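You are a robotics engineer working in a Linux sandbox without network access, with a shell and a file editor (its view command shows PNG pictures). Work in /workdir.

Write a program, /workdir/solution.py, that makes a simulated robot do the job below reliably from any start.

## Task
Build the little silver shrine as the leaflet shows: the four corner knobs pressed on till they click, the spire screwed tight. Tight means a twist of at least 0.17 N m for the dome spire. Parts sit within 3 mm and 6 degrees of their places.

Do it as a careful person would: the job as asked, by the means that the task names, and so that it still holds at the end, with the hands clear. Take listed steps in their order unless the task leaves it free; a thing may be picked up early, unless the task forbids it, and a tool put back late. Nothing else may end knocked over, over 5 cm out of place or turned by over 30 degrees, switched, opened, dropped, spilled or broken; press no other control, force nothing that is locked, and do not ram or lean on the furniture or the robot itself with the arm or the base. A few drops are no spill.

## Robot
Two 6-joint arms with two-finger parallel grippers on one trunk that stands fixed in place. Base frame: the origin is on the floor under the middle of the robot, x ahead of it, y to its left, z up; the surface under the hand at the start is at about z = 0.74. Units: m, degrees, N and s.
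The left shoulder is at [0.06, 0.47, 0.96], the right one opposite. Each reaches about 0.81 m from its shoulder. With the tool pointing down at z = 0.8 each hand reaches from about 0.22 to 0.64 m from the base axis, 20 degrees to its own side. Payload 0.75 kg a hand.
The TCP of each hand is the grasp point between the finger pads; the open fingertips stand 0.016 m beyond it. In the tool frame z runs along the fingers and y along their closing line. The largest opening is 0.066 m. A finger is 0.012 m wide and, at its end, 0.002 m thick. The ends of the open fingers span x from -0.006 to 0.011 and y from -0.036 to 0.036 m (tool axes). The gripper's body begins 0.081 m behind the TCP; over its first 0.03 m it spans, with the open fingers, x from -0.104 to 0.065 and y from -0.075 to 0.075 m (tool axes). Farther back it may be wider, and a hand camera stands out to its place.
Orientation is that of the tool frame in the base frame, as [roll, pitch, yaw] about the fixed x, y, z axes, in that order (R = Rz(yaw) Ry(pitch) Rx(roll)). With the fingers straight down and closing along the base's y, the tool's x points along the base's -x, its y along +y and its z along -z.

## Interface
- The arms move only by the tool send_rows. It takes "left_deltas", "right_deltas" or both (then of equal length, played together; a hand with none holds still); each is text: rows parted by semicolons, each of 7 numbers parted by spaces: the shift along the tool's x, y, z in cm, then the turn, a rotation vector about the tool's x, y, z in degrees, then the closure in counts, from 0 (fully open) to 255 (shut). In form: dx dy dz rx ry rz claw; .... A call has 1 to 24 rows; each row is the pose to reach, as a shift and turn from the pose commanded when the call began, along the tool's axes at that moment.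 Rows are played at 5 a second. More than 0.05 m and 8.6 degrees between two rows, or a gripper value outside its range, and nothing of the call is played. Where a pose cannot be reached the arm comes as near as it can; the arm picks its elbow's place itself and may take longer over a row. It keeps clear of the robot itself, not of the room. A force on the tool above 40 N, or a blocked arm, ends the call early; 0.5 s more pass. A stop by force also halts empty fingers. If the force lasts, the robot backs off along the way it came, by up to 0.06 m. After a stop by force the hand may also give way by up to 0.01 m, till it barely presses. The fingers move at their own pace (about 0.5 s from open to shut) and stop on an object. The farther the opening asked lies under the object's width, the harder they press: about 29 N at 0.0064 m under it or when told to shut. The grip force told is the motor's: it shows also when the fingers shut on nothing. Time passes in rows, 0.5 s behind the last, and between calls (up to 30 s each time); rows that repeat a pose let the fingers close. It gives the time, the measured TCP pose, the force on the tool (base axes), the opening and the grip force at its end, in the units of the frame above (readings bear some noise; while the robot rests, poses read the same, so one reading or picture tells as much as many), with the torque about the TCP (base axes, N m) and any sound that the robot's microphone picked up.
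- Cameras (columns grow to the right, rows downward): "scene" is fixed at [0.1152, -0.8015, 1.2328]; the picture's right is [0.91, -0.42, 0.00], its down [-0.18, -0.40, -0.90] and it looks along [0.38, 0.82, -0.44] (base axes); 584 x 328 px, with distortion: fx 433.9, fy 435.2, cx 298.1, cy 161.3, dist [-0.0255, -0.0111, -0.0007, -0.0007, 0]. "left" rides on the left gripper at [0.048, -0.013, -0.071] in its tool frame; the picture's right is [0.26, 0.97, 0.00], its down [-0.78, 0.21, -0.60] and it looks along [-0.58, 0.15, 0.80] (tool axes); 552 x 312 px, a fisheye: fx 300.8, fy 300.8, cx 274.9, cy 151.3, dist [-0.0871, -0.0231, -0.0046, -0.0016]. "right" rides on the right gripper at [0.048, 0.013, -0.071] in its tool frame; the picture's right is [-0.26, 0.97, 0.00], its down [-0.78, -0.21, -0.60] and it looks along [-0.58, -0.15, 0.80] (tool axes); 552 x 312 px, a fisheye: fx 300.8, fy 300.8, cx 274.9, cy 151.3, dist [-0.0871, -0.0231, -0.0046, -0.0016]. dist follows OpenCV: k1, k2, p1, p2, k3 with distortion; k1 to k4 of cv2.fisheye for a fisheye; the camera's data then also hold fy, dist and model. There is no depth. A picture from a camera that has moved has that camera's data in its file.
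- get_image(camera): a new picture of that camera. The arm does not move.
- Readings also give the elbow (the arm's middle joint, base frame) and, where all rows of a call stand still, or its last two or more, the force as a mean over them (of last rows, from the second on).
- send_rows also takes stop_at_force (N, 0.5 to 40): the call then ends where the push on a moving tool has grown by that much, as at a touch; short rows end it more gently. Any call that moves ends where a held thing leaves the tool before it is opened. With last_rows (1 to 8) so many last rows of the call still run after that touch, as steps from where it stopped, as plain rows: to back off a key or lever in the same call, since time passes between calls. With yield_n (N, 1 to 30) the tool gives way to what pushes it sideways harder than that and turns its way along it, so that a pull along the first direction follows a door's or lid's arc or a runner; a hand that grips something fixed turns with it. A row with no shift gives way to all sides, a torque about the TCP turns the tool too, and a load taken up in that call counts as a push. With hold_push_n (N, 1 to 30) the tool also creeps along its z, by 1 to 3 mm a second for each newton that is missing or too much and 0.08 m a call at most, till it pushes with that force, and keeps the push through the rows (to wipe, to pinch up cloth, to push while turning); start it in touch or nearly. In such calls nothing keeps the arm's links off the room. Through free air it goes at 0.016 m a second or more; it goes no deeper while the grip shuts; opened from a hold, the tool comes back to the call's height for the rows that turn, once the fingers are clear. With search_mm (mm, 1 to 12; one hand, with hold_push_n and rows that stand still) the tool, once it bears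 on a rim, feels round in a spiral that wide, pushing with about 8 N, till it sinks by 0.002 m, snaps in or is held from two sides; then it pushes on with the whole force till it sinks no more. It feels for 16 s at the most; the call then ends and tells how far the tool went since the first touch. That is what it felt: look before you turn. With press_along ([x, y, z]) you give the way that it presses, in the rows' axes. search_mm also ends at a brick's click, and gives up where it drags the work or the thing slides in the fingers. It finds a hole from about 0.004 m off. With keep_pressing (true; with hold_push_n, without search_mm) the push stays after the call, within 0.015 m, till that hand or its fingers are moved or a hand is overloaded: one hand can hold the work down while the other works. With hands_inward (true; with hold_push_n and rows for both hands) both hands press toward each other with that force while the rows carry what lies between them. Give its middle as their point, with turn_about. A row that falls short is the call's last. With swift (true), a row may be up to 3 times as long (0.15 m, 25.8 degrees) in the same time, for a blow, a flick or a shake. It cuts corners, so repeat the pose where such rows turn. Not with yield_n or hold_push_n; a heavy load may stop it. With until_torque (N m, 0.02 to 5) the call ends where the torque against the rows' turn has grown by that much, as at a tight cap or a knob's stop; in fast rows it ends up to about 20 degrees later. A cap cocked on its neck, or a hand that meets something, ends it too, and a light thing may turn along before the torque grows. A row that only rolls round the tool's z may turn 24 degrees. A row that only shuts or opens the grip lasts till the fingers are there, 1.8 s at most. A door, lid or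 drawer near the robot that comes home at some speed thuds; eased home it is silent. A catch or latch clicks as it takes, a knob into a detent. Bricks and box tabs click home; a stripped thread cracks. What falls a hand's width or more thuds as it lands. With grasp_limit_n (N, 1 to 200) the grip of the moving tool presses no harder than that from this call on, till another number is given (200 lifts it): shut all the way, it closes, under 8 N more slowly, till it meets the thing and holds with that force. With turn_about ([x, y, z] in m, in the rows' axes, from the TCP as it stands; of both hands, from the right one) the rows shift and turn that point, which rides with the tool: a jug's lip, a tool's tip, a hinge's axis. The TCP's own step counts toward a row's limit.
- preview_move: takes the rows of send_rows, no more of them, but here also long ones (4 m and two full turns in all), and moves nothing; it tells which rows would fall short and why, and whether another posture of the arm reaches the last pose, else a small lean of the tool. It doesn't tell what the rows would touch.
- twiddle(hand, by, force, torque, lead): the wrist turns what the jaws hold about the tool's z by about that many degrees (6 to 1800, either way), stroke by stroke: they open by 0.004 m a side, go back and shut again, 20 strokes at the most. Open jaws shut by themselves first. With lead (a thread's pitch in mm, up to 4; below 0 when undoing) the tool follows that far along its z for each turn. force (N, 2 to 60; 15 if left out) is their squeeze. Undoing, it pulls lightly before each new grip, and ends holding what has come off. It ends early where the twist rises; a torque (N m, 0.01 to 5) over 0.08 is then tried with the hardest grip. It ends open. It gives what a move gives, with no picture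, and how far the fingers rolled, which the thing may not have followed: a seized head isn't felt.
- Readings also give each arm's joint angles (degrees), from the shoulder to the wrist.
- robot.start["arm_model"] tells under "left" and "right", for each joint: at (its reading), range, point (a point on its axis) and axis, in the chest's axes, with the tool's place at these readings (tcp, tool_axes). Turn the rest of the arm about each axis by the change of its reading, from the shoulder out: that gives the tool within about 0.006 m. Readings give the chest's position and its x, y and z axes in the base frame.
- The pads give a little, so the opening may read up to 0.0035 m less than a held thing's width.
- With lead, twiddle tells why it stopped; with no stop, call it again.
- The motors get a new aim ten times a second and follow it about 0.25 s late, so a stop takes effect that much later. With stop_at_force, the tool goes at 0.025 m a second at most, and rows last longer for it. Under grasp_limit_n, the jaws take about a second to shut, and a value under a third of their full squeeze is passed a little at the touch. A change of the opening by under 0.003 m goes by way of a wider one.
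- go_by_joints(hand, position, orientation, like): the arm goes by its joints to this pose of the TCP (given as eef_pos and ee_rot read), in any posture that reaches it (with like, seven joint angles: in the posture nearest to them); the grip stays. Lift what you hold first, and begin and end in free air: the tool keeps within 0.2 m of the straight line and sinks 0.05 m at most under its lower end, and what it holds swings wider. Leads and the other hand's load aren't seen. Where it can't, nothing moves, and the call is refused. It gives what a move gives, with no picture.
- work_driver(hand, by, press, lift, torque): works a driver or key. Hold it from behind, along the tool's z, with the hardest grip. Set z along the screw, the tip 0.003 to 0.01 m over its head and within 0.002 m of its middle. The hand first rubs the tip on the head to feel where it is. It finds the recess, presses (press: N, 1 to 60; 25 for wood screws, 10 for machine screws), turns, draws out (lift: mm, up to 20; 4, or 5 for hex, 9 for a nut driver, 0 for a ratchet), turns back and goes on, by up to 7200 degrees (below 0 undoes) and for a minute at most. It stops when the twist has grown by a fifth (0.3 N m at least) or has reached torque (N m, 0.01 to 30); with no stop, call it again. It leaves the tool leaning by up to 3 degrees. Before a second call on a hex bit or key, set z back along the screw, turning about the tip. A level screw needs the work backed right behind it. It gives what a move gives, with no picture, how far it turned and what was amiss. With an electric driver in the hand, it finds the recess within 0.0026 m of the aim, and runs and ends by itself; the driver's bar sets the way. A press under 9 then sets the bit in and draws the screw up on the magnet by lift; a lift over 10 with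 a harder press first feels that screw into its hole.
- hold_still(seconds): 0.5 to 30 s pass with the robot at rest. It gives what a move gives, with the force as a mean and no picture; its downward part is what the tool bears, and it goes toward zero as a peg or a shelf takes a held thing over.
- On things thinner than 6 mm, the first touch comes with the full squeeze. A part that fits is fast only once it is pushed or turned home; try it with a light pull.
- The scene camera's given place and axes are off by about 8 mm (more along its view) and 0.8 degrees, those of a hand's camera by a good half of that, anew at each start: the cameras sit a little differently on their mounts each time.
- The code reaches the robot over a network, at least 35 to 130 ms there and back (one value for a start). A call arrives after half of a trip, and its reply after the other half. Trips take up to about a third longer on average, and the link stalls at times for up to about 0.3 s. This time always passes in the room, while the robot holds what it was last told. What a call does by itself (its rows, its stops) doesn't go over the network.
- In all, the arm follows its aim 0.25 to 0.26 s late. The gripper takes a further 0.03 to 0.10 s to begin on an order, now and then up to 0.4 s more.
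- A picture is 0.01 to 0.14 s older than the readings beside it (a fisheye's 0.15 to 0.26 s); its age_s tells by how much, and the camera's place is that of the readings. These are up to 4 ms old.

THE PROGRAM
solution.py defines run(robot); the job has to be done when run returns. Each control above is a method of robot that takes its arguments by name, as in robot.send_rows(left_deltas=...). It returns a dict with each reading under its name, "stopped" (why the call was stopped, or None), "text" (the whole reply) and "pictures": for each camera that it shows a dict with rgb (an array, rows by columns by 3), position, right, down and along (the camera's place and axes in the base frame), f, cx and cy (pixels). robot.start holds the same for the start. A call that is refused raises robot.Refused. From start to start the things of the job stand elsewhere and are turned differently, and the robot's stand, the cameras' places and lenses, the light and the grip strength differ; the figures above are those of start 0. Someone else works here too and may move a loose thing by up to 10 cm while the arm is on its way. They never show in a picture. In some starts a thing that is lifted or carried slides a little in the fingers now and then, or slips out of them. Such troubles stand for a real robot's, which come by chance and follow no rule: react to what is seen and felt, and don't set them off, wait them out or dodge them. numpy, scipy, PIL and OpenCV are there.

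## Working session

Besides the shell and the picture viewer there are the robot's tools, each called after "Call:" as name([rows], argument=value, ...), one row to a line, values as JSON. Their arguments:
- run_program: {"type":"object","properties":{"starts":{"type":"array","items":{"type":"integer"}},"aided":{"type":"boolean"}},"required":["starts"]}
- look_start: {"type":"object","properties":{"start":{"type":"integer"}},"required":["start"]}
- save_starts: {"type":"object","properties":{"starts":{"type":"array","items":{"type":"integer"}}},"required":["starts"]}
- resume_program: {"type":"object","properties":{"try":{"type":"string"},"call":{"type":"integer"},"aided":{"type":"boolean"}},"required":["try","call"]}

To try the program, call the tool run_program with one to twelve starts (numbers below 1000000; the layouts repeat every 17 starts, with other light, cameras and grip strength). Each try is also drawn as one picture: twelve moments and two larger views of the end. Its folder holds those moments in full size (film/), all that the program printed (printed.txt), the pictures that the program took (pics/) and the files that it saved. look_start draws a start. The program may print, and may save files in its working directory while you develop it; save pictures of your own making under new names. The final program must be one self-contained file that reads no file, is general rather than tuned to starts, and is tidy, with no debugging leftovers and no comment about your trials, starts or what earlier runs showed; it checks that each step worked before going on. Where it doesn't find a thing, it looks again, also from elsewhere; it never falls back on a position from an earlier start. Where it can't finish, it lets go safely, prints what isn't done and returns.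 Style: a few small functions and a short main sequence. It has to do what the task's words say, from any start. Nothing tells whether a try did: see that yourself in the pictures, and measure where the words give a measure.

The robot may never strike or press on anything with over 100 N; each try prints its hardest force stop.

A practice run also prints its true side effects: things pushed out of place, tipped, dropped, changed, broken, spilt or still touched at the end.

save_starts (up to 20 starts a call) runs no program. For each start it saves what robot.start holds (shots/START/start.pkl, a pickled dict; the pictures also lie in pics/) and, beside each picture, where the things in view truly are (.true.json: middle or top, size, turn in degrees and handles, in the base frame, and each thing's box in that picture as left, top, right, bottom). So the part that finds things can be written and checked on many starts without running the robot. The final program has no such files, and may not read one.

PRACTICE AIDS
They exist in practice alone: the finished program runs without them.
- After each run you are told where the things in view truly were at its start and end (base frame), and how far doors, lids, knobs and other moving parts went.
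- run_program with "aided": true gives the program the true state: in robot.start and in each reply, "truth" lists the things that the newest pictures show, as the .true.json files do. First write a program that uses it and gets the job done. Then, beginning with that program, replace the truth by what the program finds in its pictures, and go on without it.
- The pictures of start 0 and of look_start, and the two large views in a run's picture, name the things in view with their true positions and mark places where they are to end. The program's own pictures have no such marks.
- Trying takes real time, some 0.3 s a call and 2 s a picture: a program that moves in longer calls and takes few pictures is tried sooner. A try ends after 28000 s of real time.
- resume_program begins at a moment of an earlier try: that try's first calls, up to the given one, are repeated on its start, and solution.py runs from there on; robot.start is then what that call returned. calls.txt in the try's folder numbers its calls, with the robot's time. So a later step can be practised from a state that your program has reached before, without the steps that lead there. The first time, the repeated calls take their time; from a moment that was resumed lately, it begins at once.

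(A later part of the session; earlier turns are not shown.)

```bash
cd /workdir; cat src/d_*.py src/e_*.py src/f_*.py
```

```text
# -------------------------------------------------------------------- arms

UPPER_ARM, ELBOW_OFFSET, FOREARM, HAND = 0.3059, 11.31 * DEG, 0.300, 0.1997
JOINT_RANGE = np.array([[-165, -100, 34, -165, 12, -168], [165, 68, 152, 165, 122, 168]]) * DEG
JOINT_STIFFNESS = np.array([200, 200, 200, 40, 40, 40])
SHOULDER, ROLL = np.eye(6)[[1, 5]]
USUAL_OFFSETS = 1.0 * DEG * SHOULDER
FULL_OPENING = 0.0661
STRETCHED = 0.56


class Arm:
    """One arm. Its poses are true ones: the readings put right by the joints' offsets.

    While it holds a part (load), hold is the part's pose in the tool's frame.
    """

    def __init__(self, robot, side):
        self.robot, self.side = robot, side
        self.sign = 1 if side == "right" else -1
        self.shoulder = np.add(robot.start["arm_model"][side]["point"][1], robot.start["chest position"])
        self.offsets = USUAL_OFFSETS
        self.base_error = np.zeros(3)
        self.mount = nominal_mount(self.sign)
        self.claw, self.sounds = 0, ""
        self.aim = self.load = self.hold = self.grasp = None
        self.note(robot.start)

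    def forward(self, q):
        elbow = UPPER_ARM * np.array([np.sin(q[1] + ELBOW_OFFSET), 0, np.cos(q[1] + ELBOW_OFFSET)])
        return (shift(self.shoulder) @ turn(q[0] * Z) @ shift(elbow) @ turn((q[1] + q[2]) * Y)
                @ shift(FOREARM * Z) @ turn(q[3] * Z) @ turn(q[4] * Y) @ turn(q[5] * Z) @ shift(HAND * Z))

    def backward(self, pose):
        x, y, z = (pose[:3, 3] - HAND * pose[:3, 2] - self.shoulder).tolist()
        cosine = (x * x + y * y + z * z - UPPER_ARM ** 2 - FOREARM ** 2) / (2 * UPPER_ARM * FOREARM)
        swing, bend = atan2(y, x), acos(max(-1, min(1, cosine)))
        upper = atan2(hypot(x, y), z) - atan2(FOREARM * sin(bend), UPPER_ARM + FOREARM * cos(bend))
        out, pitch = np.array([cos(swing), sin(swing), 0]), upper + bend
        rest = np.array([cos(pitch) * out - sin(pitch) * Z, [-out[1], out[0], 0], sin(pitch) * out + cos(pitch) * Z]) @ pose[:3, :3]
        return np.array([swing, upper - ELBOW_OFFSET, bend + ELBOW_OFFSET, atan2(rest[1, 2], rest[0, 2]),
                         acos(max(-1, min(1, rest[2, 2]))), atan2(rest[2, 1], -rest[2, 0])])

    def true_pose(self, q):
        return shift(self.base_error) @ self.forward(q + self.offsets)

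    def joints_for(self, pose):
        return self.backward(shift(-self.base_error) @ pose) - self.offsets

    @property
    def tool(self):
        return self.true_pose(self.q)

    def jacobian(self, q, point=0 * Z):
        """How a point of the tool moves with each joint."""
        places = np.array([apply(self.true_pose(q + 1e-4 * step), point) for step in np.eye(7, 6)])
        return (places[:6] - places[6]).T / 1e-4

    def room(self, pose):
        """How far the nearest joint is from its limit at this pose; below zero, it is out of reach."""
        q = self.joints_for(pose)
        return min((q - JOINT_RANGE[0]).min(), (JOINT_RANGE[1] - q).min())

    def within_reach(self, pose):
        """The pose drawn toward the shoulder, or from it, as far as the arm needs."""
        inward = unit((self.shoulder - pose[:3, 3]) * [1, 1, 0])
        steps = sorted(np.arange(-0.1, 0.2, 0.005), key=abs)
        return max((shift(inward * step) @ pose for step in steps), key=lambda drawn: min(self.room(drawn), 0))

    def distance(self, points):
        return length(points[..., :2] - self.shoulder[:2])

    def bearing(self, point):
        """The compass direction from the shoulder to a point."""
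        return np.arctan2(point[1] - self.shoulder[1], point[0] - self.shoulder[0])

    def viewing(self, point, orientation, distance):
        """The tool's pose from which the point shows at that distance, just above the fingertips."""
        sight = self.mount[:3, 3] + distance * unit(np.array([-0.42, -0.11 * self.sign, 0.9]))
        return shift(point) @ orientation @ shift(-sight)

    def bands(self, q):
        """How far each joint sags past its aim, and how far friction lets it rest on either side of that."""
        lever = -self.jacobian(q)[2]
        shoulder = 0.35 + 3.4 * lever[1] - 1.9 * lever[2]
        return (np.array([0, shoulder, 0.38, 2.3 * lever[3], 2.3 * lever[4], 0]) * DEG,
                np.array([0.1, 0.82 * shoulder, 0.38, 0.15, 0.2, 0.15]) * DEG)

    def note(self, reply):
        pose = shift(reply[self.side + "_eef_pos"])
        pose[:3, :3] = Rotation.from_euler("xyz", reply[self.side + "_ee_rot"], degrees=True).as_matrix()
        self.q = self.backward(pose)
        self.opening = reply[self.side + "_gripper_width"]
        self.sounds += f" {reply.get('heard') or ''}"
        if self.load:
            self.load.pose = self.tool @ self.hold
        return reply

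    def take_aim(self):
        """Gives the motors an absolute aim, as rows count from an aim that a stop leaves unknown."""
        aim = self.leaning(0)
        pose = self.forward(aim)
        angles = Rotation.from_matrix(pose[:3, :3]).as_euler("xyz", degrees=True)
        self.note(self.robot.go_by_joints(hand=self.side, position=pose[:3, 3].tolist(), orientation=angles.tolist()))
        self.aim = aim

    def send(self, aims, **options):
        """Plays motor aims as rows, and tells why the call was stopped, if it was."""
        if self.aim is None:
            self.take_aim()
        origin = inverse(self.forward(self.aim))
        steps = [origin @ self.forward(q) for q in aims]
        rows = [" ".join(f"{value:.4f}" for value in (*step[:3, 3] * 100, *turn_of(step) / DEG)) for step in steps]
        text = ";".join(f"{row} {self.claw}" for row in rows)
        reply = self.note(self.robot.send_rows(**{self.side + "_deltas": text}, **options))
        stopped = reply["stopped"] or ("out of reach" if "out of reach" in reply["text"] else None)
        self.aim = None if stopped else aims[-1]
        return stopped

    def play(self, aims):
        for first in range(0, len(aims), 24):
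            stopped = self.send(aims[first:first + 24])
            if stopped:
                raise Trouble(f"the {self.side} arm was stopped: {stopped}")

    def steer(self, path):
        """Motor aims for a path of joint angles, beyond them by what sag and friction hold back.

        A joint that is to rest is aimed at the middle of its friction, where it does not creep.
        """
        if self.aim is None:
            self.take_aim()
        aims, lag = [], self.q - self.aim
        for before, q in zip([self.q] + path, path):
            way, (sag, friction) = np.sign(q - before), self.bands(q)
            needed = sag - way * friction
            short = (way * (lag - needed) > 0) | (abs(q - self.q) > 1.5 * DEG)
            lag = np.where(abs(q - before) < 0.02 * DEG, sag, np.where(short, needed, lag))
            aims.append(q - lag)
        return aims

    def follow(self, path, settle=True):
        """Moves through joint angles; the shoulder is weak when the arm is stretched, and rises slowly then."""
        aims = self.steer(path)
        rows = [self.aim]
        for aim in aims:
            start, end = self.forward(rows[-1]), self.forward(aim)
            step, stretched = step_to(start, end), self.distance(start[:3, 3]) > STRETCHED
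            pieces = max(length(step[:3]) / 0.046, length(step[3:]) / (8 * DEG), stretched * (rows[-1] - aim)[1] / (1.2 * DEG))
            rows += list(np.linspace(rows[-1], aim, int(pieces) + 2)[1:])
        self.play(rows[1:] + rows[-1:] + [rows[-1], path[-1] - self.bands(path[-1])[0]] * settle)

    def through(self, poses):
        """Joint angles, a row apart, that lead from pose to pose."""
        path = [self.q]
        for q in map(self.joints_for, poses):
            tools = [self.forward(angles) for angles in np.linspace(path[-1], q, 9)]
            steps = np.array([step_to(a, b) for a, b in zip(tools, tools[1:])])
            count = 8 * max(length(steps[:, :3]).max() / 0.04, length(steps[:, 3:]).max() / (7.5 * DEG))
            path += list(np.linspace(path[-1], q, int(count + 0.99) + 1)[1:])
        return path[1:] or [q]

    def slide(self, *goals, pace=0.008):
        """Goes from pose to pose on straight lines, by pace a row."""
        path = []
        for start, goal in zip((self.tool,) + goals, goals):
            step = step_to(start, goal)
            count = int(max(length(step[:3]) / pace, length(step[3:]) / (6 * DEG))) + 1
            path += [self.joints_for(nudge(start, step * k / count)) for k in range(1, count + 1)]
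        self.follow(path)

    def line_up(self, point, place):
        """Trims the swing and the elbow till the shoulder alone can lower a point of the tool onto a place."""
        for _ in range(5):
            change = np.linalg.solve(self.jacobian(self.q, point)[:, :3], place - apply(self.tool, point))
            change = np.clip(change, -0.8 * DEG, 0.8 * DEG) * (abs(change) > np.array([0.05, np.inf, 0.11]) * DEG)
            if not change.any():
                return
            self.follow([self.q + np.r_[change, 0, 0, 0]], settle=False)

    def dip(self, point, height):
        """Lowers a point of the tool to a height by the shoulder alone, so that a touch moves no other joint."""
        drop = apply(self.tool, point)[2] - height
        if drop > 0.5 * MM:
            angles = np.linspace(0, drop / -self.jacobian(self.q, point)[2, 1], int(drop / (3 * MM)) + 2)[1:]
            self.follow([self.q + angle * SHOULDER for angle in angles], settle=False)

    def feel_down(self, drop):
        """Lowers the tool straight, in short steps, till something holds it back."""
        start, steps = self.tool, np.linspace(0, drop, int(drop / (4 * MM)) + 2)[1:]
        for step, aim in zip(steps, self.steer([self.joints_for(raised(start, -step)) for step in steps])):
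            self.play([aim, aim])
            if self.tool[2, 3] > start[2, 3] - step + 2.5 * MM:
                return

    def heave(self, point, rise):
        """Raises a point of the tool by the elbow and the wrist, while the shoulder only holds."""
        def miss(change):
            tool = self.true_pose(self.q + np.insert(change, 1, 0))
            return np.r_[(apply(tool, point) - apply(goal, point)) / (0.1 * MM), turn_of(tool @ inverse(goal)) / DEG]

        goal = raised(self.tool, rise)
        change = np.insert(least_squares(miss, np.zeros(5)).x, 1, -0.2 * DEG)
        self.follow(list(np.linspace(self.q, self.q + change, 7)[1:]))

    def leaning(self, force, point=0 * Z, q=None):
        """The aim at which a point of the tool presses down with about this force, and no joint is driven aside."""
        q = self.q if q is None else q
        sag, friction = self.bands(q)
        return q - sag - force * self.jacobian(q, point)[2] / JOINT_STIFFNESS + (force > 0) * friction * SHOULDER

    def lean(self, force, point=0 * Z, q=None):
        aim = self.leaning(force, point, q)
        self.play(list(np.linspace(aim if self.aim is None else self.aim, aim, 4)[1:]) + [aim])

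    def preset(self, opening):
        """Sets the opening that the fingers take during the next move."""
        self.claw = int(np.clip(round(255 * (1 - opening / FULL_OPENING)), 0, 255))

    def set_opening(self, opening):
        if self.aim is None:
            self.take_aim()
        self.preset(opening)
        self.play([self.aim] * 3)

    def look(self):
        return Picture(self.robot.get_image(camera=self.side)["pictures"][self.side], self)


# ------------------------------------------------------------------- parts
# Each part's frame stands on the middle of its foot. The plinth's steps are at its -y side.

class Kind:
    """A kind of part (mm and degrees).

    places: where it goes on the plinth (x, y, z, yaw), and depth: how far it goes in or over there.
    waist: the height of its bulk. grip: the pads' height on it and its width there.
    lean: how far the hand may lean while fitting it. lying: the tilt at which it lies when tipped over.
    """

    def __init__(self, name, shape, places=(), depth=0, waist=0, grip=(0, 0), lean=31, lying=0, round=True, holder=None):
        self.name, self.shape, self.round, self.holder = name, shape, round, holder
        self.places = [shift(np.array(place[:3]) * MM) @ turn(place[3] * DEG * Z) for place in places]
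        self.depth, self.waist, self.grip_height, self.width = np.array([depth, waist, *grip]) * MM
        self.lean, self.lying = lean * DEG, lying * DEG
        self.low, self.high = shape.points.min(0), shape.points.max(0)
        self.flat = self.high[1] < 3 * MM
        self.showing = shape.solids[1:] if holder else shape.solids


def slot_holder(half):
    marks = [rectangle(half + 0.8, 2.45, 13), rectangle(half + 7, 8.5, 13)]
    return Kind("slot holder", Shape("wood", [block(half + 7, 8.5, 0, 13)], marks), round=False)


CORNERS = [(x, y) for y in (37, -37) for x in (-47, 47)]
RING_HOLDER = Kind("ring holder", Shape("wood", [lathe((13, 0), (13, 13))], [ring(6, 13), ring(13, 13)]))

PLINTH = Kind("plinth", Shape(
    "silver",
    [block(70, 60, 0, 7), block(60, 50, 7, 21), block(66, 56, 21, 24.5), block(21.9, 14, 0, 9.3, y=-64),
     block(21.9, 8.4, 9.3, 17.5, y=-58.4), lathe((2.85, 24.5), (2.85, 33.8), y=-4), block(23.3, 5, 24.5, 38, y=40)]
    + [block(5.1, 16.3, 24.5, 38, x=x) for x in (-50, 50)]
    + [lathe((10.3, 24.5), (10.3, 38), x=x, y=y) for x, y in CORNERS],
    [rectangle(20.8, 2.45, 38, y=40)] + [rectangle(2.45, 13.8, 38, x=x) for x in (-50, 50)]
    + [ring(6, 38, x, y) for x, y in CORNERS], spacing=2.5, creases=True),
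    [(0, 0, 0, 0)], waist=15, round=False)

CENTRE_PIN = Kind("centre pin", Shape("silver", [lathe((2.85, 0), (2.85, 9.3))]), [(0, -4, 24.5, 0)], grip=(8.5, 5.7))

SEAT = Kind("lotus seat", Shape(
    "gold", [lathe((20.6, 0), (20.6, 3.5), (17.5, 6)), lathe((17.5, 6), (21.2, 15), (21.2, 17.9), (17.4, 19.2))],
    [ring(17.4, 19.2)], spacing=2),
    [(0, -4, 24.5, 0)], depth=9.3, waist=10, grip=(12, 41.5), lean=43)

PANEL = Kind("arched panel", Shape(
    "gold", [plate(1.8, (20, 0), (20, 13)), plate(1.8, (29, 13), (29, 53.7), (22.3, 71.7), (0, 87))], spacing=2),
    [(0, 40, 25, 0)], depth=13, waist=35, grip=(52, 3.6), lean=54, round=False, holder=slot_holder(20))

RAILING = Kind("side railing", Shape(
    "gold", [plate(1.7, (13, 0), (13, 13)), plate(1.7, (22, 13), (22, 36), (0, 45.3))]),
    [(x, 0, 25, 90) for x in (-50, 50)], depth=13, waist=25, grip=(27, 3.4), lean=54, round=False, holder=slot_holder(13))

PILLAR = Kind("pillar", Shape(
    "silver", [lathe((5.1, 0), (5.1, 13)), lathe((9.7, 13), (9.7, 15.1), (7.4, 17.1)), lathe((7.4, 15), (7.4, 90.4)),
               lathe((7.4, 90.4), (9.9, 94.5), (9.9, 99)), lathe((3, 99), (3, 111.2), (1.2, 114.1))], [ring(9.9, 99)]),
    [(x, y, 25, 0) for x, y in CORNERS], depth=13, waist=60, grip=(76, 15.5), holder=RING_HOLDER)

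ROOF = Kind("roof", Shape(
    "silver", [block(66.4, 56.3, 0, 4.6), lathe((25.3, 4.6), (25.3, 20)), lathe((2.9, 20), (2.9, 69))],
    [ring(4.1, 4.6, x, y) for x, y in CORNERS] + [ring(25.3, 20)], spacing=2.5),
    [(0, 0, 124, 0)], depth=15, waist=4, grip=(14.5, 51), round=False)

KNOB = Kind("corner knob", Shape(
    "gold", [lathe((8.1, 0), (8.1, 11.2), (4.7, 15.1)), lathe((4.7, 15.1), (6.2, 18.5), (1.1, 27))], spacing=1),
    [(x, y, 129, 0) for x, y in CORNERS], depth=10, waist=9, grip=(10, 16), lean=24, lying=86)

DOME = Kind("dome", Shape(
    "silver", [lathe((24.5, 0), (28.7, 6.3), (28.4, 17.7), (21.6, 27), (11.8, 35)), lathe((11.8, 35), (11.3, 38.1))],
    [ring(11.3, 38.1), ring(3.6, 38.1)], spacing=2),
    [(0, 0, 144, 0)], depth=49, waist=14, grip=(11, 57))

SPIRE = Kind("spire", Shape(
    "gold", [lathe((12.8, 0), (12.8, 12.9), (6.6, 14.9)), lathe((6.6, 14.9), (10.9, 24.5), (1, 50.1))]),
    [(0, 0, 186, 0)], depth=7, waist=14, grip=(10, 25), lying=98)

LEAFLET = [SEAT, PANEL, RAILING, PILLAR, ROOF, KNOB, DOME, SPIRE]
LARGEST_FIRST = [PLINTH, ROOF, PILLAR, DOME, PANEL, SEAT, RAILING, SPIRE, KNOB]


class Part:
    """One part where it is believed to be. Once it is built in, place is its pose on the plinth."""

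    def __init__(self, kind, pose, place=None):
        self.kind, self.pose, self.place = kind, pose, place

    @property
    def at(self):
        return self.pose[:3, 3]

    def cloud(self):
        return apply(self.pose, self.kind.shape.cloud)


# ------------------------------------------------------------- calibration

def find_mount(arm, pictures):
    """Finds the camera's place on the hand from the outline of the open fingers."""
    fingers = Shape("dark", [finger_corners(FULL_OPENING, side, FINGER[:2]) / MM for side in (-1, 1)], spacing=1)
    fingers.weight[fingers.points[:, 2] < -0.030] = 0
    mean = Picture(dict(pictures[0].data, rgb=np.mean([picture.rgb for picture in pictures], 0)), arm)
    mean.free[:] = 1
    nominal = nominal_mount(arm.sign)
    fits = [Fit(mean, fingers, shift(depth * MM * nominal[:3, 2]), slack(6, 6, 6, 0.4, 0.4, 0.4), reach=30,
                camera=nominal, spreads=(6, 4, 3, 2, 1.5, 1.2), masked=False) for depth in (-6, 0, 6)]
    arm.mount = inverse(max(fits, key=lambda fit: fit.score).pose) @ nominal


def find_offsets(arms, sightings, guess):
    """Finds the joints' offsets, and the plinth's pose, from sightings of it: pictures, each with a fit."""
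    seen = [(picture, inverse(picture.pose) @ fit.pose) for picture, fit in sightings]
    scale = np.r_[50 * MM, 50 * MM, MM, 0.3 * DEG, 0.3 * DEG, 0.3,
                  np.tile([0.7 * DEG] * 3 + [2 * DEG] * 3 + [2 * MM, 2 * MM, 5 * MM], len(arms))]
    noise = np.array([MM, MM, 1.5 * MM, 0.6 * DEG, 0.6 * DEG, 0.4 * DEG])

    def adopt(scaled):
        for arm, values in zip(arms, (scaled * scale)[6:].reshape(-1, 9)):
            arm.offsets, arm.base_error = USUAL_OFFSETS + values[:6], values[6:]
        return nudge(guess, (scaled * scale)[:6])

    def misses(scaled):
        plinth = adopt(scaled)
        errors = [step_to(inverse(picture.pose) @ plinth, pose) / noise / max(1, length(pose[:3, 3]) / 0.22) ** 2
                  for picture, pose in seen]
        return np.r_[np.ravel(errors), scaled]

    return adopt(least_squares(misses, np.zeros(len(scale)), loss="soft_l1", max_nfev=25).x)
```

```bash
cd /workdir; cat src/g_*.py src/h_*.py
```

```text
# ------------------------------------------------------------------- bench

HAND_BODY = Shape("dark", [block(30, 75, -115, -81), block(52, 26, -150, -100, x=-52), block(15, 28, -100, -62, x=51),
                           block(38, 38, -235, -115)], spacing=40)
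HAND_FINGER = Shape("dark", [finger_corners(0, 1, pair) / MM for pair in (FINGER[:2], FINGER[1:])]
                    + [block(30, 19, -81, -62, y=24)], spacing=40)
HAND_CORNERS, FINGER_CORNERS = np.vstack(HAND_BODY.solids), np.vstack(HAND_FINGER.solids)
EASEL_SLOPE, BOARD_RIM = 0.5, 0.012
ROBOT_EDGE, ROBOT_MARGIN = np.array([0.15, 0.83]), 0.03


class Bench:
    """What is known of the work place: the arms, the parts, their holders, the board and the easel behind it."""

    def __init__(self, robot):
        self.arms = [Arm(robot, "right"), Arm(robot, "left")]
        self.unparked = list(self.arms)
        self.parts, self.holders = [], []
        self.surveys, self.tight = -1, False
        self.board = np.array([[0.2, -0.6], [0.7, 0.3]])
        self.easel = np.array([0, 0.6])

    @property
    def plinth(self):
        return self.built(PLINTH)[0]

    @property
    def top(self):
        """The part of the shrine that the next ones are fitted to."""
        return (self.built(ROOF) + [self.plinth])[0]

    @property
    def builder(self):
        return min(self.arms, key=lambda arm: arm.distance(self.plinth.at))

    def other_arm(self, arm):
        return self.arms[1 - self.arms.index(arm)]

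    def built(self, kind=None):
        return [part for part in self.parts if part.place is not None and kind in (None, part.kind)]

    def loose(self, kind=None):
        return [part for part in self.parts if part.place is None and kind in (None, part.kind)]

    def open_places(self, kind):
        """The places that still wait for a part of this kind, the farthest first."""
        places = [place for place in kind.places if all(length(part.place[:3, 3] - place[:3, 3]) > 0.01
                                                        for part in self.built(kind))]
        return sorted(places, key=lambda place: -self.builder.distance((self.plinth.pose @ place)[:3, 3]))

    def clicked(self):
        """How many knobs have been heard to snap on, and not to pop off again."""
        return sum(arm.sounds.count("snap") - arm.sounds.count("pop") for arm in self.arms)

    def update(self, part, pose):
        """Takes a new pose for a part; the parts of the shrine move as one."""
        part.pose = pose
        for other in self.built() if part.place is not None else ():
            other.pose = pose @ inverse(part.place) @ other.place

    def on_board(self, points, margin=0.0):
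        return ((points[..., :2] > self.board[0] - margin) & (points[..., :2] < self.board[1] + margin)).all(-1)

    def ground(self, points, margin=0.0):
        return np.where(self.on_board(points, margin), TRAY_TOP, TABLE_TOP)

    def dropped(self, kind, pose):
        """The pose at the height at which the part rests."""
        cloud = apply(pose, kind.shape.cloud)
        return shift((self.ground(cloud, -2 * MM) - cloud[:, 2]).max() * Z) @ pose

    def obstacles(self, parts):
        (x0, y0), (x1, y1) = self.board
        corners = np.array([[x0, y0, TRAY_TOP], [x1, y0, TRAY_TOP], [x1, y1, TRAY_TOP], [x0, y1, TRAY_TOP]])
        rim = [np.linspace(a, b, 150) for a, b in zip(corners, np.roll(corners, 1, 0))]
        return np.vstack(rim + [part.cloud() for part in parts + self.holders])

    def others(self, part):
        return self.obstacles([other for other in self.parts if other is not part])

    def screens(self, part):
        """The parts that may hide some of this one."""
        return [(other.kind.shape, other.pose) for other in self.parts + self.holders
                if other is not part and length((other.at - part.at)[:2]) < 0.14]

    def gaps(self, tool, opening, points, level=0.0):
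        """How far the hand keeps from the points, the easel and the robot, and how far above the ground it stays."""
        finger = FINGER_CORNERS + opening / 2 * Y
        corners = apply(tool, np.vstack([finger, finger * [1, -1, 1], HAND_CORNERS]))
        local = apply(inverse(tool), points[points[:, 2] > corners[:, 2].min() - 0.025])
        folded = np.c_[local[:, 0], abs(local[:, 1]) - opening / 2, local[:, 2]]
        body, fingers = local[local[:, 2] < -0.035], folded[(abs(local[:, 0]) < 0.055) & (folded[:, 1] < 0.07)]
        easel = np.polyval(self.easel, corners[:, 1]) + EASEL_SLOPE * (corners[:, 2] - TRAY_TOP) - corners[:, 0]
        robot = length(np.maximum(corners[:, [0, 2]] - ROBOT_EDGE, 0)) - ROBOT_MARGIN
        floor = np.maximum(self.ground(corners, 3 * MM), level)
        aside = (corners[:, 1] < self.board[0, 1] - 0.02) | (corners[:, 1] > self.board[1, 1] + 0.02)
        unknown = aside & (corners[:, 0] > 0.44) & (length(corners[:, :2] - tool[:2, 3]) > 0.07)
        return (np.r_[HAND_BODY.gap(body), HAND_FINGER.gap(fingers), easel - 0.005, robot],
                (corners[:, 2] - np.where(unknown, TABLE_TOP + 0.09, floor)).min())


# ---------------------------------------------------------------- planning

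SPINS = [turn(k * 15 * DEG * Z) for k in range(24)]
LEANS = [0] + [sign * lean * DEG for lean in (8, 16, 24, 31, 37, 43, 48, 54, 62, 76, 90) for sign in (1, -1)]
SKEWS = [0] + [sign * skew * DEG for skew in (3, 6, 10, 14, 18, 22, 26) for sign in (1, -1)]
PAD_X = 2.5 * MM
HOVER = 0.045
STROKE = 88 * DEG
TIGHT = 0.2
RELAY_COST = 12
FARTHEST_PLINTH = 0.54

Move = namedtuple("Move", "cost arm part grasp goal")
Goal = namedtuple("Goal", "pose cost base", defaults=(0, None))
NO_MOVE = Move(np.inf, None, None, None, None)


class Grasp:
    """A way to hold a part: the tool's pose in the part's frame, and the point between the pads in the tool's.

    For more reach the fingers may come at a plate askew (entry); it lies flat between them once it is lifted.
    """

    def __init__(self, kind, tool, pads, skew=0.0, cost=0.0):
        self.kind, self.tool, self.pads, self.skew, self.cost = kind, tool, pads, skew, cost
        self.point = apply(tool, pads)
        self.entry = tool @ shift(pads) @ turn(skew * X) @ shift(-pads)
        self.wide, self.ajar = (min(kind.width + extra, FULL_OPENING) for extra in (16 * MM, 8 * MM))

    def spun(self, spin):
        return Grasp(self.kind, spin @ self.tool, self.pads, self.skew)

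    def fits(self, opening):
        """Whether shut fingers at this opening have the part between them."""
        return max(1.2 * MM, self.kind.width - 5 * MM) < opening < self.kind.width + 2 * MM + 0.025 * abs(self.skew)


def grasps(kind, most_lean):
    """The grasps of a kind, the plainest first, apart from their spin about the part's axis."""
    for skew in SKEWS if kind.flat else [0]:
        for lean in (lean for lean in LEANS if abs(lean) <= min(most_lean, 54 * DEG if kind.flat else np.pi)):
            point = np.array([12 * MM * np.sin(lean) * kind.flat, 0, kind.grip_height])
            for depth in (10, 13.5):
                pads = np.array([PAD_X, 0, depth * MM])
                yield Grasp(kind, shift(point) @ turn((np.pi + lean) * Y) @ shift(-pads), pads, skew,
                            (lean / (16 * DEG)) ** 2 + 2 * abs(skew) / DEG + 2 * (depth > 10))


def pose_cost(bench, arm, tool, opening, points, rise, level=0.0):
    """How awkward it is to come down to this pose from so high; infinite where it can't be done."""
    if tool[2, 2] > -0.55:
        return np.inf
    room = min(arm.room(tool), arm.room(raised(tool, rise)), arm.room(backed(tool, 0.025)))
    if room < 0:
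        return np.inf
    gaps, height = bench.gaps(tool, opening, points, level)
    if gaps.min() < 2 * MM or height < 0.5 * MM:
        return np.inf
    crowding = 3 * np.log1p((np.clip(1 - gaps / (12 * MM), 0, 1) ** 2).sum())
    return (crowding + max(0, 3 - height / MM) + max(0, 2 - room / (5 * DEG)) ** 2 + (arm.joints_for(tool)[5] / 3) ** 2
            + (np.arccos(min(1, -tool[2, 2])) / (25 * DEG)) ** 2)


def put_costs(bench, arm, grasp, goal, points):
    """The cost of setting the part down at the goal, for each spin of the grasp; a base should be in view."""
    kind, costs = grasp.kind, np.full(24, np.inf)
    level = apply(goal.pose, kind.shape.cloud)[:, 2].min()
    toward = (goal.base.at - goal.pose[:3, 3]) * [1, 1, 0] / 0.06 if goal.base else 0 * Z
    for spin in range(0, 24, 12 if kind.flat else 1):
        tool = goal.pose @ SPINS[spin] @ grasp.tool
        rise = kind.depth + 0.014 if goal.base else 0.025
        costs[spin] = pose_cost(bench, arm, tool, grasp.ajar, points, rise, level) + 2 * (length(toward) + toward @ tool[:3, 0])
    return costs


def plan_move(bench, arm, part, goals, points, most_lean=np.pi):
    """The cheapest way for the arm to take the part to one of the goals."""
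    best = NO_MOVE
    for grasp in grasps(part.kind, most_lean):
        if grasp.cost + min(goal.cost for goal in goals) >= best.cost:
            continue
        pick = np.full(24, np.inf)
        for spin in range(0, 24, 12 if part.kind.flat else 1):
            pick[spin] = grasp.cost + pose_cost(bench, arm, part.pose @ SPINS[spin] @ grasp.entry, grasp.wide, points, 0.025)
        for goal in goals:
            if goal.cost + pick.min() < best.cost:
                put = put_costs(bench, arm, grasp, goal, points)
                total = goal.cost + pick + (put.min() if part.kind.round else np.minimum(put, np.roll(put, 12)))
                if total.min() < best.cost:
                    best = Move(total.min(), arm, part, grasp.spun(SPINS[total.argmin()]), goal)
    return best


def surroundings(bench, part):
    """The obstacles that there will be when this part's turn comes."""
    earlier = LEAFLET[:LEAFLET.index(part.kind)]
    shrine = [Part(kind, bench.plinth.pose @ place) for kind in earlier for place in kind.places]
    return bench.obstacles(shrine + [other for other in bench.parts if other is not part and other.kind not in earlier])


def plan_fitting(bench, part, points):
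    """The cheapest way to take the part straight to a place on the shrine."""
    places = bench.open_places(part.kind)[:1 if part.kind.round else None]
    goals = [Goal(bench.plinth.pose @ place, 0, bench.top) for place in places]
    return plan_move(bench, bench.builder, part, goals, points, part.kind.lean)


def effort(bench, part, points):
    """A measure of what it would take to get the part from where it is onto the shrine."""
    far = 2000 * max(0, bench.builder.distance(part.at) - 0.45)
    if part.pose[2, 2] > 0.5:
        return min(plan_fitting(bench, part, points).cost, 100 + far)
    upright = Goal(bench.dropped(part.kind, shift(part.at)))
    return 1000 + min(5 * plan_move(bench, bench.builder, part, [upright], points).cost, 400 + far)


def free_spots(bench, part, orientations):
    """Some poses on the board with room for the part, which suit the building arm alone or both arms."""
    kind, points = part.kind, bench.others(part)
    tree = cKDTree(points[points[:, 2] > TRAY_TOP + MM, :2])
    margin = min(kind.high[0], 0.03) + 0.015
    xs, ys = (np.arange(low + margin, high - margin, 0.01) for low, high in bench.board.T)
    spots = np.array([[x, y, TRAY_TOP] for x in xs for y in ys])
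    free = np.array([tree.query(spots[:, None, :2] + apply(turned, kind.shape.cloud[::3])[:, :2])[0].min(1)
                     for turned in orientations])
    free[:, tree.query(spots[:, :2])[0] < kind.high[1]] = 0
    near_shrine = np.maximum(0, 0.15 + kind.high[0] - length((spots - bench.plinth.at)[:, :2]))
    costs = (np.where(free > 6 * MM, np.maximum(0, 0.05 - free) / 0.015, np.inf) + near_shrine / 0.02
             + np.maximum(0, 0.31 - spots[:, 0]) / 0.02 + (np.maximum(0, bench.builder.distance(spots) - 0.53) / 0.03) ** 2)
    helper = bench.other_arm(bench.builder)
    for reach in (np.inf, 0.66, 0.57):
        left = costs + (np.maximum(0, helper.distance(spots) - reach) / 0.015) ** 2
        for _ in range(3):
            turned, spot = np.unravel_index(left.argmin(), left.shape)
            if left.min() < np.inf:
                yield bench.dropped(kind, shift(spots[spot]) @ orientations[turned])
            left[turned, length(spots - spots[spot]) < 0.04] = np.inf


def resting_places(bench, part):
    """Where a part might be set down for a new grip: in an empty holder, or on the board."""
    kind = part.kind
    if kind.holder:
        return [Goal(holder.pose, 0, holder) for holder in bench.holders if holder.kind is kind.holder
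                and all(length(other.at - holder.at) > 0.012 for other in bench.loose(kind))]
    poses = list(free_spots(bench, part, SPINS[:1] if kind.round else SPINS[:12:2]))
    if part.pose[2, 2] < 0.5:
        poses += [bench.dropped(kind, pose @ spin @ turn(kind.lying * Y)) for pose in poses[::4] for spin in SPINS[::3]]
    return [Goal(pose) for pose in poses]


def plan_relay(bench, part):
    """A move that leaves the part handier than it is now, if one is worth while."""
    later, now = surroundings(bench, part), bench.others(part)
    limit = effort(bench, part, later) - RELAY_COST
    if limit < 3:
        return None
    goals = [goal._replace(cost=effort(bench, Part(part.kind, goal.pose), later)) for goal in resting_places(bench, part)]
    goals = sorted((goal for goal in goals if goal.cost < limit), key=lambda goal: goal.cost)
    best = min((plan_move(bench, arm, part, goals, now) for arm in bench.arms if goals),
               key=lambda move: move.cost, default=NO_MOVE)
    return best if best.cost < limit else None


def next_move(bench, kind):
    """What to do next toward fitting a part of this kind; first, parts that the shrine would hem in are moved off."""
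    if kind in (PILLAR, ROOF) and not bench.built(kind):
        for part in bench.loose():
            if part.kind is not kind and length((part.at - bench.plinth.at)[:2]) < 0.14 + part.kind.high[0]:
                relay = plan_relay(bench, part)
                if relay:
                    return relay
    fittings = [plan_fitting(bench, part, bench.others(part)) for part in bench.loose(kind)]
    fittings = sorted((move for move in fittings if move.cost < np.inf), key=lambda move: move.cost)
    if fittings:
        fitting = fittings[-1 if kind.flat else 0]
        return plan_relay(bench, fitting.part) or fitting
    for part in bench.loose(kind):
        relay = plan_relay(bench, part)
        if relay:
            return relay
    raise Trouble(f"no {kind.name} was found within reach")


def plan_drag(bench, pin):
    """A move by its centre pin that draws the plinth toward the building arm, clear of everything else."""
    arm, plinth = bench.builder, bench.plinth
    points = bench.others(plinth)
    tree, cloud, goals = cKDTree(points[:, :2]), plinth.cloud()[:, :2], []
    for angle in arm.bearing(plinth.at) + np.arange(-60, 61, 15) * DEG:
        for distance in np.arange(0.01, 0.11, 0.01):
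            step = -distance * np.array([np.cos(angle), np.sin(angle), 0])
            free = tree.query(cloud + step[:2])[0].min()
            if free < min(6 * MM, tree.query(cloud)[0].min()):
                break
            far = max(0, arm.distance(plinth.at + step) - FARTHEST_PLINTH + 0.04)
            goals.append(Goal(shift(step) @ pin.pose, far / (4 * MM) + distance / 0.02 + max(0, 0.04 - free) / (4 * MM)))
    goals = sorted(goals, key=lambda goal: goal.cost)[:4]
    return plan_move(bench, arm, pin, goals, bench.others(None), CENTRE_PIN.lean) if goals else NO_MOVE


def plan_way(bench, arm, goal):
    """Joint angles that lead to a pose, over everything on the bench."""
    points, load = bench.others(arm.load), arm.load

    def clearance(tool):
        gaps, height = bench.gaps(tool, arm.opening, points)
        if load:
            local = apply(inverse(tool @ arm.hold), points)
            gaps = np.r_[gaps, np.maximum(load.kind.low - local, local - load.kind.high).max(1).min()]
        return min(gaps.min(), height)

    def leg(end, height, share):
        rise = max(0, height - end[2, 3])
        return [arm.within_reach(righted(raised(end, rise * part), 1 - part * (1 - share)))
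                for part in np.linspace(0, 1, int(rise / 0.04) + 2)[1:]]

    ends = arm.tool, goal
    margins = [min(0.7 * clearance(end), clearance(end) - 3 * MM) for end in ends]
    hang = max(0.02, apply(arm.hold, load.kind.shape.cloud)[:, 2].max()) if load else 0.02
    lowest = 0.835 + hang if length(goal[:2, 3] - arm.tool[:2, 3]) > 0.04 else 0
    for allowance, share in ((0, 1), (0, 0.5), (0, 0), (5 * MM, 1), (5 * MM, 0)):
        for height in (lowest, *np.arange(max(lowest, 0.85) + 0.03, 1.13, 0.03)):
            stops = leg(ends[0], height, share) + leg(goal, height, share)[::-1]
            way = arm.through(stops + [goal])
            tools = (arm.true_pose(q) for a, b in zip([arm.q] + way, way) for q in ((a + b) / 2, b))
            if min(map(arm.room, stops)) > -2 * DEG and all(
                    clearance(tool) + allowance > min(0.02, *(margin + 0.2 * length(tool[:2, 3] - end[:2, 3])
                                                              for margin, end in zip(margins, ends))) for tool in tools):
                return way
    raise Trouble(f"the {arm.side} arm has no clear way")
```

```bash
cd /workdir; cat src/i_*.py src/j_*.py
```

```text
# ------------------------------------------------------------- recognition
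# Pictures are laid flat on the board's plane. There a part shows as the shadow that it would cast from the camera.

CELL = 1.5 * MM
MAP_CORNER = np.array([0.16, -0.66, TRAY_TOP])
MAP = MAP_CORNER + CELL * np.stack(np.meshgrid(np.arange(420), np.arange(680), 0), -1)[:, :, 0]


class Overhead:
    """A picture laid flat: how much each cell counts, and its evidence for (above zero) or against each material."""

    def __init__(self, picture):
        camera = picture.pose
        sight = apply(inverse(camera), MAP)
        pixels = picture.project(sight)
        self.eye = camera[:3, 3]
        self.weight = sample(picture.free, pixels) * (sight[..., 2] > 0.35 * length(sight))
        self.weight *= np.minimum(1, 0.33 / length(sight)).astype(np.float32) ** 3
        self.evidence = {name: (2 * sample(picture.made_of[name], pixels) - 1) * self.weight
                         for name in ("gold", "silver", "felt")}

    def cells(self, points):
        scale = (self.eye[2] - TRAY_TOP) / np.maximum(self.eye[2] - points[..., 2:], 0.05)
        return (self.eye + (points - self.eye) * scale - MAP_CORNER)[..., :2] / CELL

    def raised(self, layer, height):
        """A layer as it lies on a plane at that height."""
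        origin, across = self.cells(MAP[[0, 0], [0, 1]] + (height - TRAY_TOP) * Z)
        scale = across[0] - origin[0]
        return cv2.warpAffine(layer, np.c_[scale * np.eye(2), origin], layer.shape[::-1], flags=cv2.WARP_INVERSE_MAP | 1)

    def shadow(self, solids, pose, margin=4):
        """The cells that the solids cover, as a small picture, and where its corner lies."""
        outlines = [self.cells(apply(pose, points)) for points in solids]
        low, high = np.vstack(outlines).min(0).astype(int) - margin, np.vstack(outlines).max(0).astype(int) + margin
        covered = np.zeros((high - low + 2)[::-1], np.uint8)
        for outline in outlines:
            cv2.fillConvexPoly(covered, cv2.convexHull((16 * (outline - low)).astype(np.int32)), 1, shift=4)
        return covered, low

    def support(self, kind, pose, reach):
        """For each sideways step of a part, how well its shadow is filled and left bare around; and what that counts."""
        covered, low = self.shadow(kind.showing, pose)
        border = cv2.dilate(covered, np.ones((7, 7), np.uint8)) - covered
        pattern = (covered / covered.sum() - border / border.sum()).astype(np.float32)
        return (cv2.matchTemplate(cut(self.evidence[kind.shape.colour], low - reach, np.add(pattern.shape, 2 * reach)),
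                                  pattern, cv2.TM_CCORR), (abs(pattern) * cut(self.weight, low, pattern.shape)).sum())

    def explain(self, part):
        """Takes a known part's shadow out of the evidence."""
        covered, low = self.shadow(part.kind.shape.solids, part.pose)
        left = 1 - cut(cv2.dilate(covered, np.ones((3, 3), np.uint8)), -low, self.weight.shape)
        for layer in (self.weight, *self.evidence.values()):
            layer *= left


def cut(image, corner, shape):
    """A piece of an image, with zeros where it reaches beyond."""
    return cv2.warpAffine(image, np.c_[np.eye(2), -corner], (int(shape[1]), int(shape[0])), flags=cv2.INTER_NEAREST)


def mosaic(views, material, height):
    """The share of the views that show the material, for each cell of a plane at that height."""
    weight = sum(view.raised(view.weight, height) for view in views)
    return (sum(view.raised(view.evidence[material], height) for view in views) + weight) / (2 * weight + 0.3)


def blobs(views, kind, count):
    """The places with most of the kind's material in a patch of its size."""
    radius = kind.high[0] / CELL
    share = mosaic(views, kind.shape.colour, TRAY_TOP + kind.waist)
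    patches = cv2.GaussianBlur(share, (0, 0), radius * 0.6) - cv2.GaussianBlur(share, (0, 0), radius * 1.2)
    peaks = (patches >= cv2.dilate(patches, np.ones((int(radius) * 2 + 1,) * 2))) & (patches > 0.03)
    return MAP[peaks][np.argsort(-patches[peaks])[:count]]


def rests(bench, kind, place):
    """The ways in which a part may rest with its middle over a place: upright, lying or tipped off the board."""
    yaws = [0] if kind.round else np.arange(0, 360 if kind is PLINTH else 180, 7.5) * DEG
    tilts = [np.eye(4)]
    if kind.lying:
        tilts += [turn(yaw * Z) @ turn(kind.lying * Y) for yaw in np.arange(0, 360, 20) * DEG]
    elif kind in (SEAT, DOME, ROOF):
        beyond = np.r_[place[:2] - bench.board[1], bench.board[0] - place[:2]]
        tilts += [turn(tilt * DEG * (Y, -X, -Y, X)[beyond.argmax()]) for tilt in ((7,) if kind is ROOF else (15, 25, 35))
                  if -6 * MM < beyond.max() < 1.2 * kind.high[0]]
    for tilt in tilts:
        for yaw in yaws:
            yield bench.dropped(kind, shift(place) @ tilt @ turn(yaw * Z) @ shift(-kind.waist * Z))


def best_rest(views, bench, kind, place, reach, apart=False):
    """The best (score, pose) for a part near a place; with apart, each view may be off by itself."""
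    views = [view for view in views if cut(view.weight, view.cells(place).astype(int) - 10, (21, 21)).mean() > 0.1]
    reach, best = int(reach / CELL), (0, None)
    for pose in rests(bench, kind, place) if views else ():
        scores, counts = zip(*(view.support(kind, pose, reach) for view in views))
        total = sum(scores)
        score = (sum(each.max() for each in scores) if apart else total.max()) / (sum(counts) + 0.3)
        if score > best[0]:
            row, column = np.unravel_index(total.argmax(), total.shape)
            best = score, shift(CELL * np.array([column - reach, row - reach, 0])) @ pose
    return best


def recognise(views, bench, kinds):
    """Finds a part for each of the kinds, where the views show one."""
    found = []
    for kind in sorted(kinds, key=LARGEST_FIRST.index):
        score, pose = max((best_rest(views, bench, kind, place, 0.01 + 0.3 * kind.high[0]) for place in blobs(views, kind, 12)),
                          key=lambda entry: entry[0], default=(0, None))
        if score > 0.3:
            score, pose = best_rest(views, bench, kind, apply(pose, kind.waist * Z), 0.005)
        if score > 0.38:
            found.append(Part(kind, pose))
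            for view in views:
                view.explain(found[-1])
    return found


def largest_patch(mask):
    _, labels, stats, _ = cv2.connectedComponentsWithStats(cv2.morphologyEx(mask.astype(np.uint8), cv2.MORPH_OPEN, np.ones((5, 5))))
    if len(stats) < 2:
        raise Trouble("the board and the leaflet were not found")
    return labels == 1 + stats[1:, cv2.CC_STAT_AREA].argmax()


def find_furniture(views, bench):
    """Finds the board by its felt, and the foot of the easel by the leaflet behind it."""
    felt = MAP[largest_patch(mosaic(views, "felt", TRAY_TOP) > 0.7)][:, :2]
    bench.board = np.percentile(felt, [0.3, 99.7], axis=0) + np.array([[-1], [1]]) * BOARD_RIM
    leaflet = largest_patch((mosaic(views, "silver", TRAY_TOP) > 0.6) & (MAP[..., 0] > bench.board[1, 0] + 0.005))
    rows = np.flatnonzero(leaflet.any(1))
    foot = MAP[rows, leaflet[rows].argmax(1)][len(rows) // 4:-len(rows) // 4]
    bench.easel = np.polyfit(foot[:, 1], foot[:, 0], 1)


# ------------------------------------------------------------------ survey

STATIONS = {"right": [(0.3, -0.4), (0.45, -0.4), (0.42, -0.15)], "left": [(0.45, 0.15), (0.3, 0)]}
STATION_SHIFTS = [(0, 0), (-0.04, 0.07), (0.04, -0.07), (-0.05, -0.08)]


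def park(bench, arm):
    if arm in bench.unparked:
        arm.follow(plan_way(bench, arm, shift([0.27, -0.42 * arm.sign, 1.06]) @ pointing_down(0)))
        bench.unparked.remove(arm)


def travel(bench, arm, goal):
    """Takes an arm to a pose, or as near as it reaches; the other arm first goes out of its way."""
    park(bench, bench.other_arm(arm))
    bench.unparked = [arm]
    arm.follow(plan_way(bench, arm, arm.within_reach(goal)))


def survey(bench, arm):
    """Pictures all round from the arm's stations, which are shifted from one survey to the next."""
    height = max([1.0] + [part.cloud()[:, 2].max() + 0.07 for part in bench.built()])
    pictures = []
    arm.preset(FULL_OPENING)
    for count, station in enumerate(STATIONS[arm.side]):
        place = np.r_[np.add(station, STATION_SHIFTS[bench.surveys % len(STATION_SHIFTS)]), height]
        for yaw in (-100, -35, 35, 100)[::(-1) ** count]:
            travel(bench, arm, shift(place) @ pointing_down(arm.bearing(place) + yaw * DEG))
            pictures.append(arm.look())
    return pictures


def circle(bench, arm, point):
    """Pictures of a point from several sides, with the wrist in several postures."""
    bearing, pictures = arm.bearing(point), []
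    for yaw, lean, toward in ((-70, 20, 0), (0, 25, 0), (50, 10, 40), (130, 20, -30)):
        for distance, more in ((0.2, 0), (0.24, 10), (0.28, 15), (0.32, 25), (0.38, 35), (0.44, 45)):
            turned = pointing_down(bearing + yaw * DEG * arm.sign, min(lean + more, 55) * DEG, bearing + toward * DEG)
            pose = arm.viewing(point, turned, distance)
            if arm.room(pose) > 0 and pose[2, 3] > 0.92 and bench.gaps(pose, FULL_OPENING, point[None])[0].min() > 0.01:
                travel(bench, arm, pose)
                pictures.append(arm.look())
                break
    return pictures


def sight_plinth(pictures, guesses):
    """The guess, or its half turn, at which the pictures show the plinth best; and the clear sightings there."""
    best = (0.4, None, [])
    for guess in (guess @ spin for guess in guesses for spin in SPINS[::12]):
        fits = [Fit(picture, PLINTH.shape, guess, slack(20, 20, 20, 4, 4, 4), reach=36, spreads=(6, 4, 3, 2, 1.3, 1.1))
                for picture in pictures]
        whole = [(picture, fit) for picture, fit in zip(pictures, fits) if fit.seen > 0.6]
        score = sum(fit.score for _, fit in whole) / (len(whole) + 0.2)
        if score > best[0]:
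            best = score, guess, [(picture, fit) for picture, fit in whole if fit.score > 0.42]
    _, guess, sightings = best
    if not sightings:
        raise Trouble("the plinth was not found")
    return nudge(guess, np.median([step_to(guess, fit.pose) for _, fit in sightings], 0) * [1, 1, 0, 0, 0, 1]), sightings


def find_plinth(bench, pictures):
    views = [Overhead(picture) for picture in pictures]
    find_furniture(views, bench)
    found = [best_rest(views, bench, PLINTH, place, 0.035, apart=True) for place in blobs(views, PLINTH, 12)
             if bench.on_board(place)]
    guesses = [pose for score, pose in sorted(found, key=lambda entry: -entry[0])[:2] if score > 0]
    return sight_plinth(pictures, guesses + [plinth.pose for plinth in bench.built(PLINTH)])[0]


def calibrate(bench):
    """Finds the cameras' mounts, the plinth and the joints' offsets; gives the pictures that this took."""
    pictures, plinth = [], None
    for arm in bench.arms:
        own = survey(bench, arm)
        find_mount(arm, own)
        plinth = find_plinth(bench, own) if plinth is None else plinth
        pictures += own + circle(bench, arm, plinth[:3, 3] + 0.02 * Z)
    plinth, sightings = sight_plinth(pictures, [plinth])
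    bench.parts = [Part(PLINTH, find_offsets(bench.arms, sightings, plinth), PLINTH.places[0])]
    return pictures


def take_stock(bench):
    """Looks over the bench and finds every part that is not built in; for a missing one it looks from elsewhere too."""
    pictures = []
    for _ in range(2):
        bench.surveys += 1
        if not bench.parts:
            pictures += calibrate(bench)
        else:
            pictures += [picture for arm in bench.arms for picture in survey(bench, arm)]
            if not bench.built(ROOF):
                bench.update(bench.plinth, find_plinth(bench, pictures))
        views = [Overhead(picture) for picture in pictures]
        find_furniture(views, bench)
        for view in views:
            for part in bench.built():
                view.explain(part)
        wanted = [kind for kind in LEAFLET for _ in bench.open_places(kind)]
        bench.parts = bench.built() + recognise(views, bench, wanted)
        bench.holders += [Part(part.kind.holder, part.pose) for part in bench.loose() if part.kind.holder
                          and all(length(part.at - holder.at) > 0.015 for holder in bench.holders)]
        if len(bench.loose()) == len(wanted):
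            return
```

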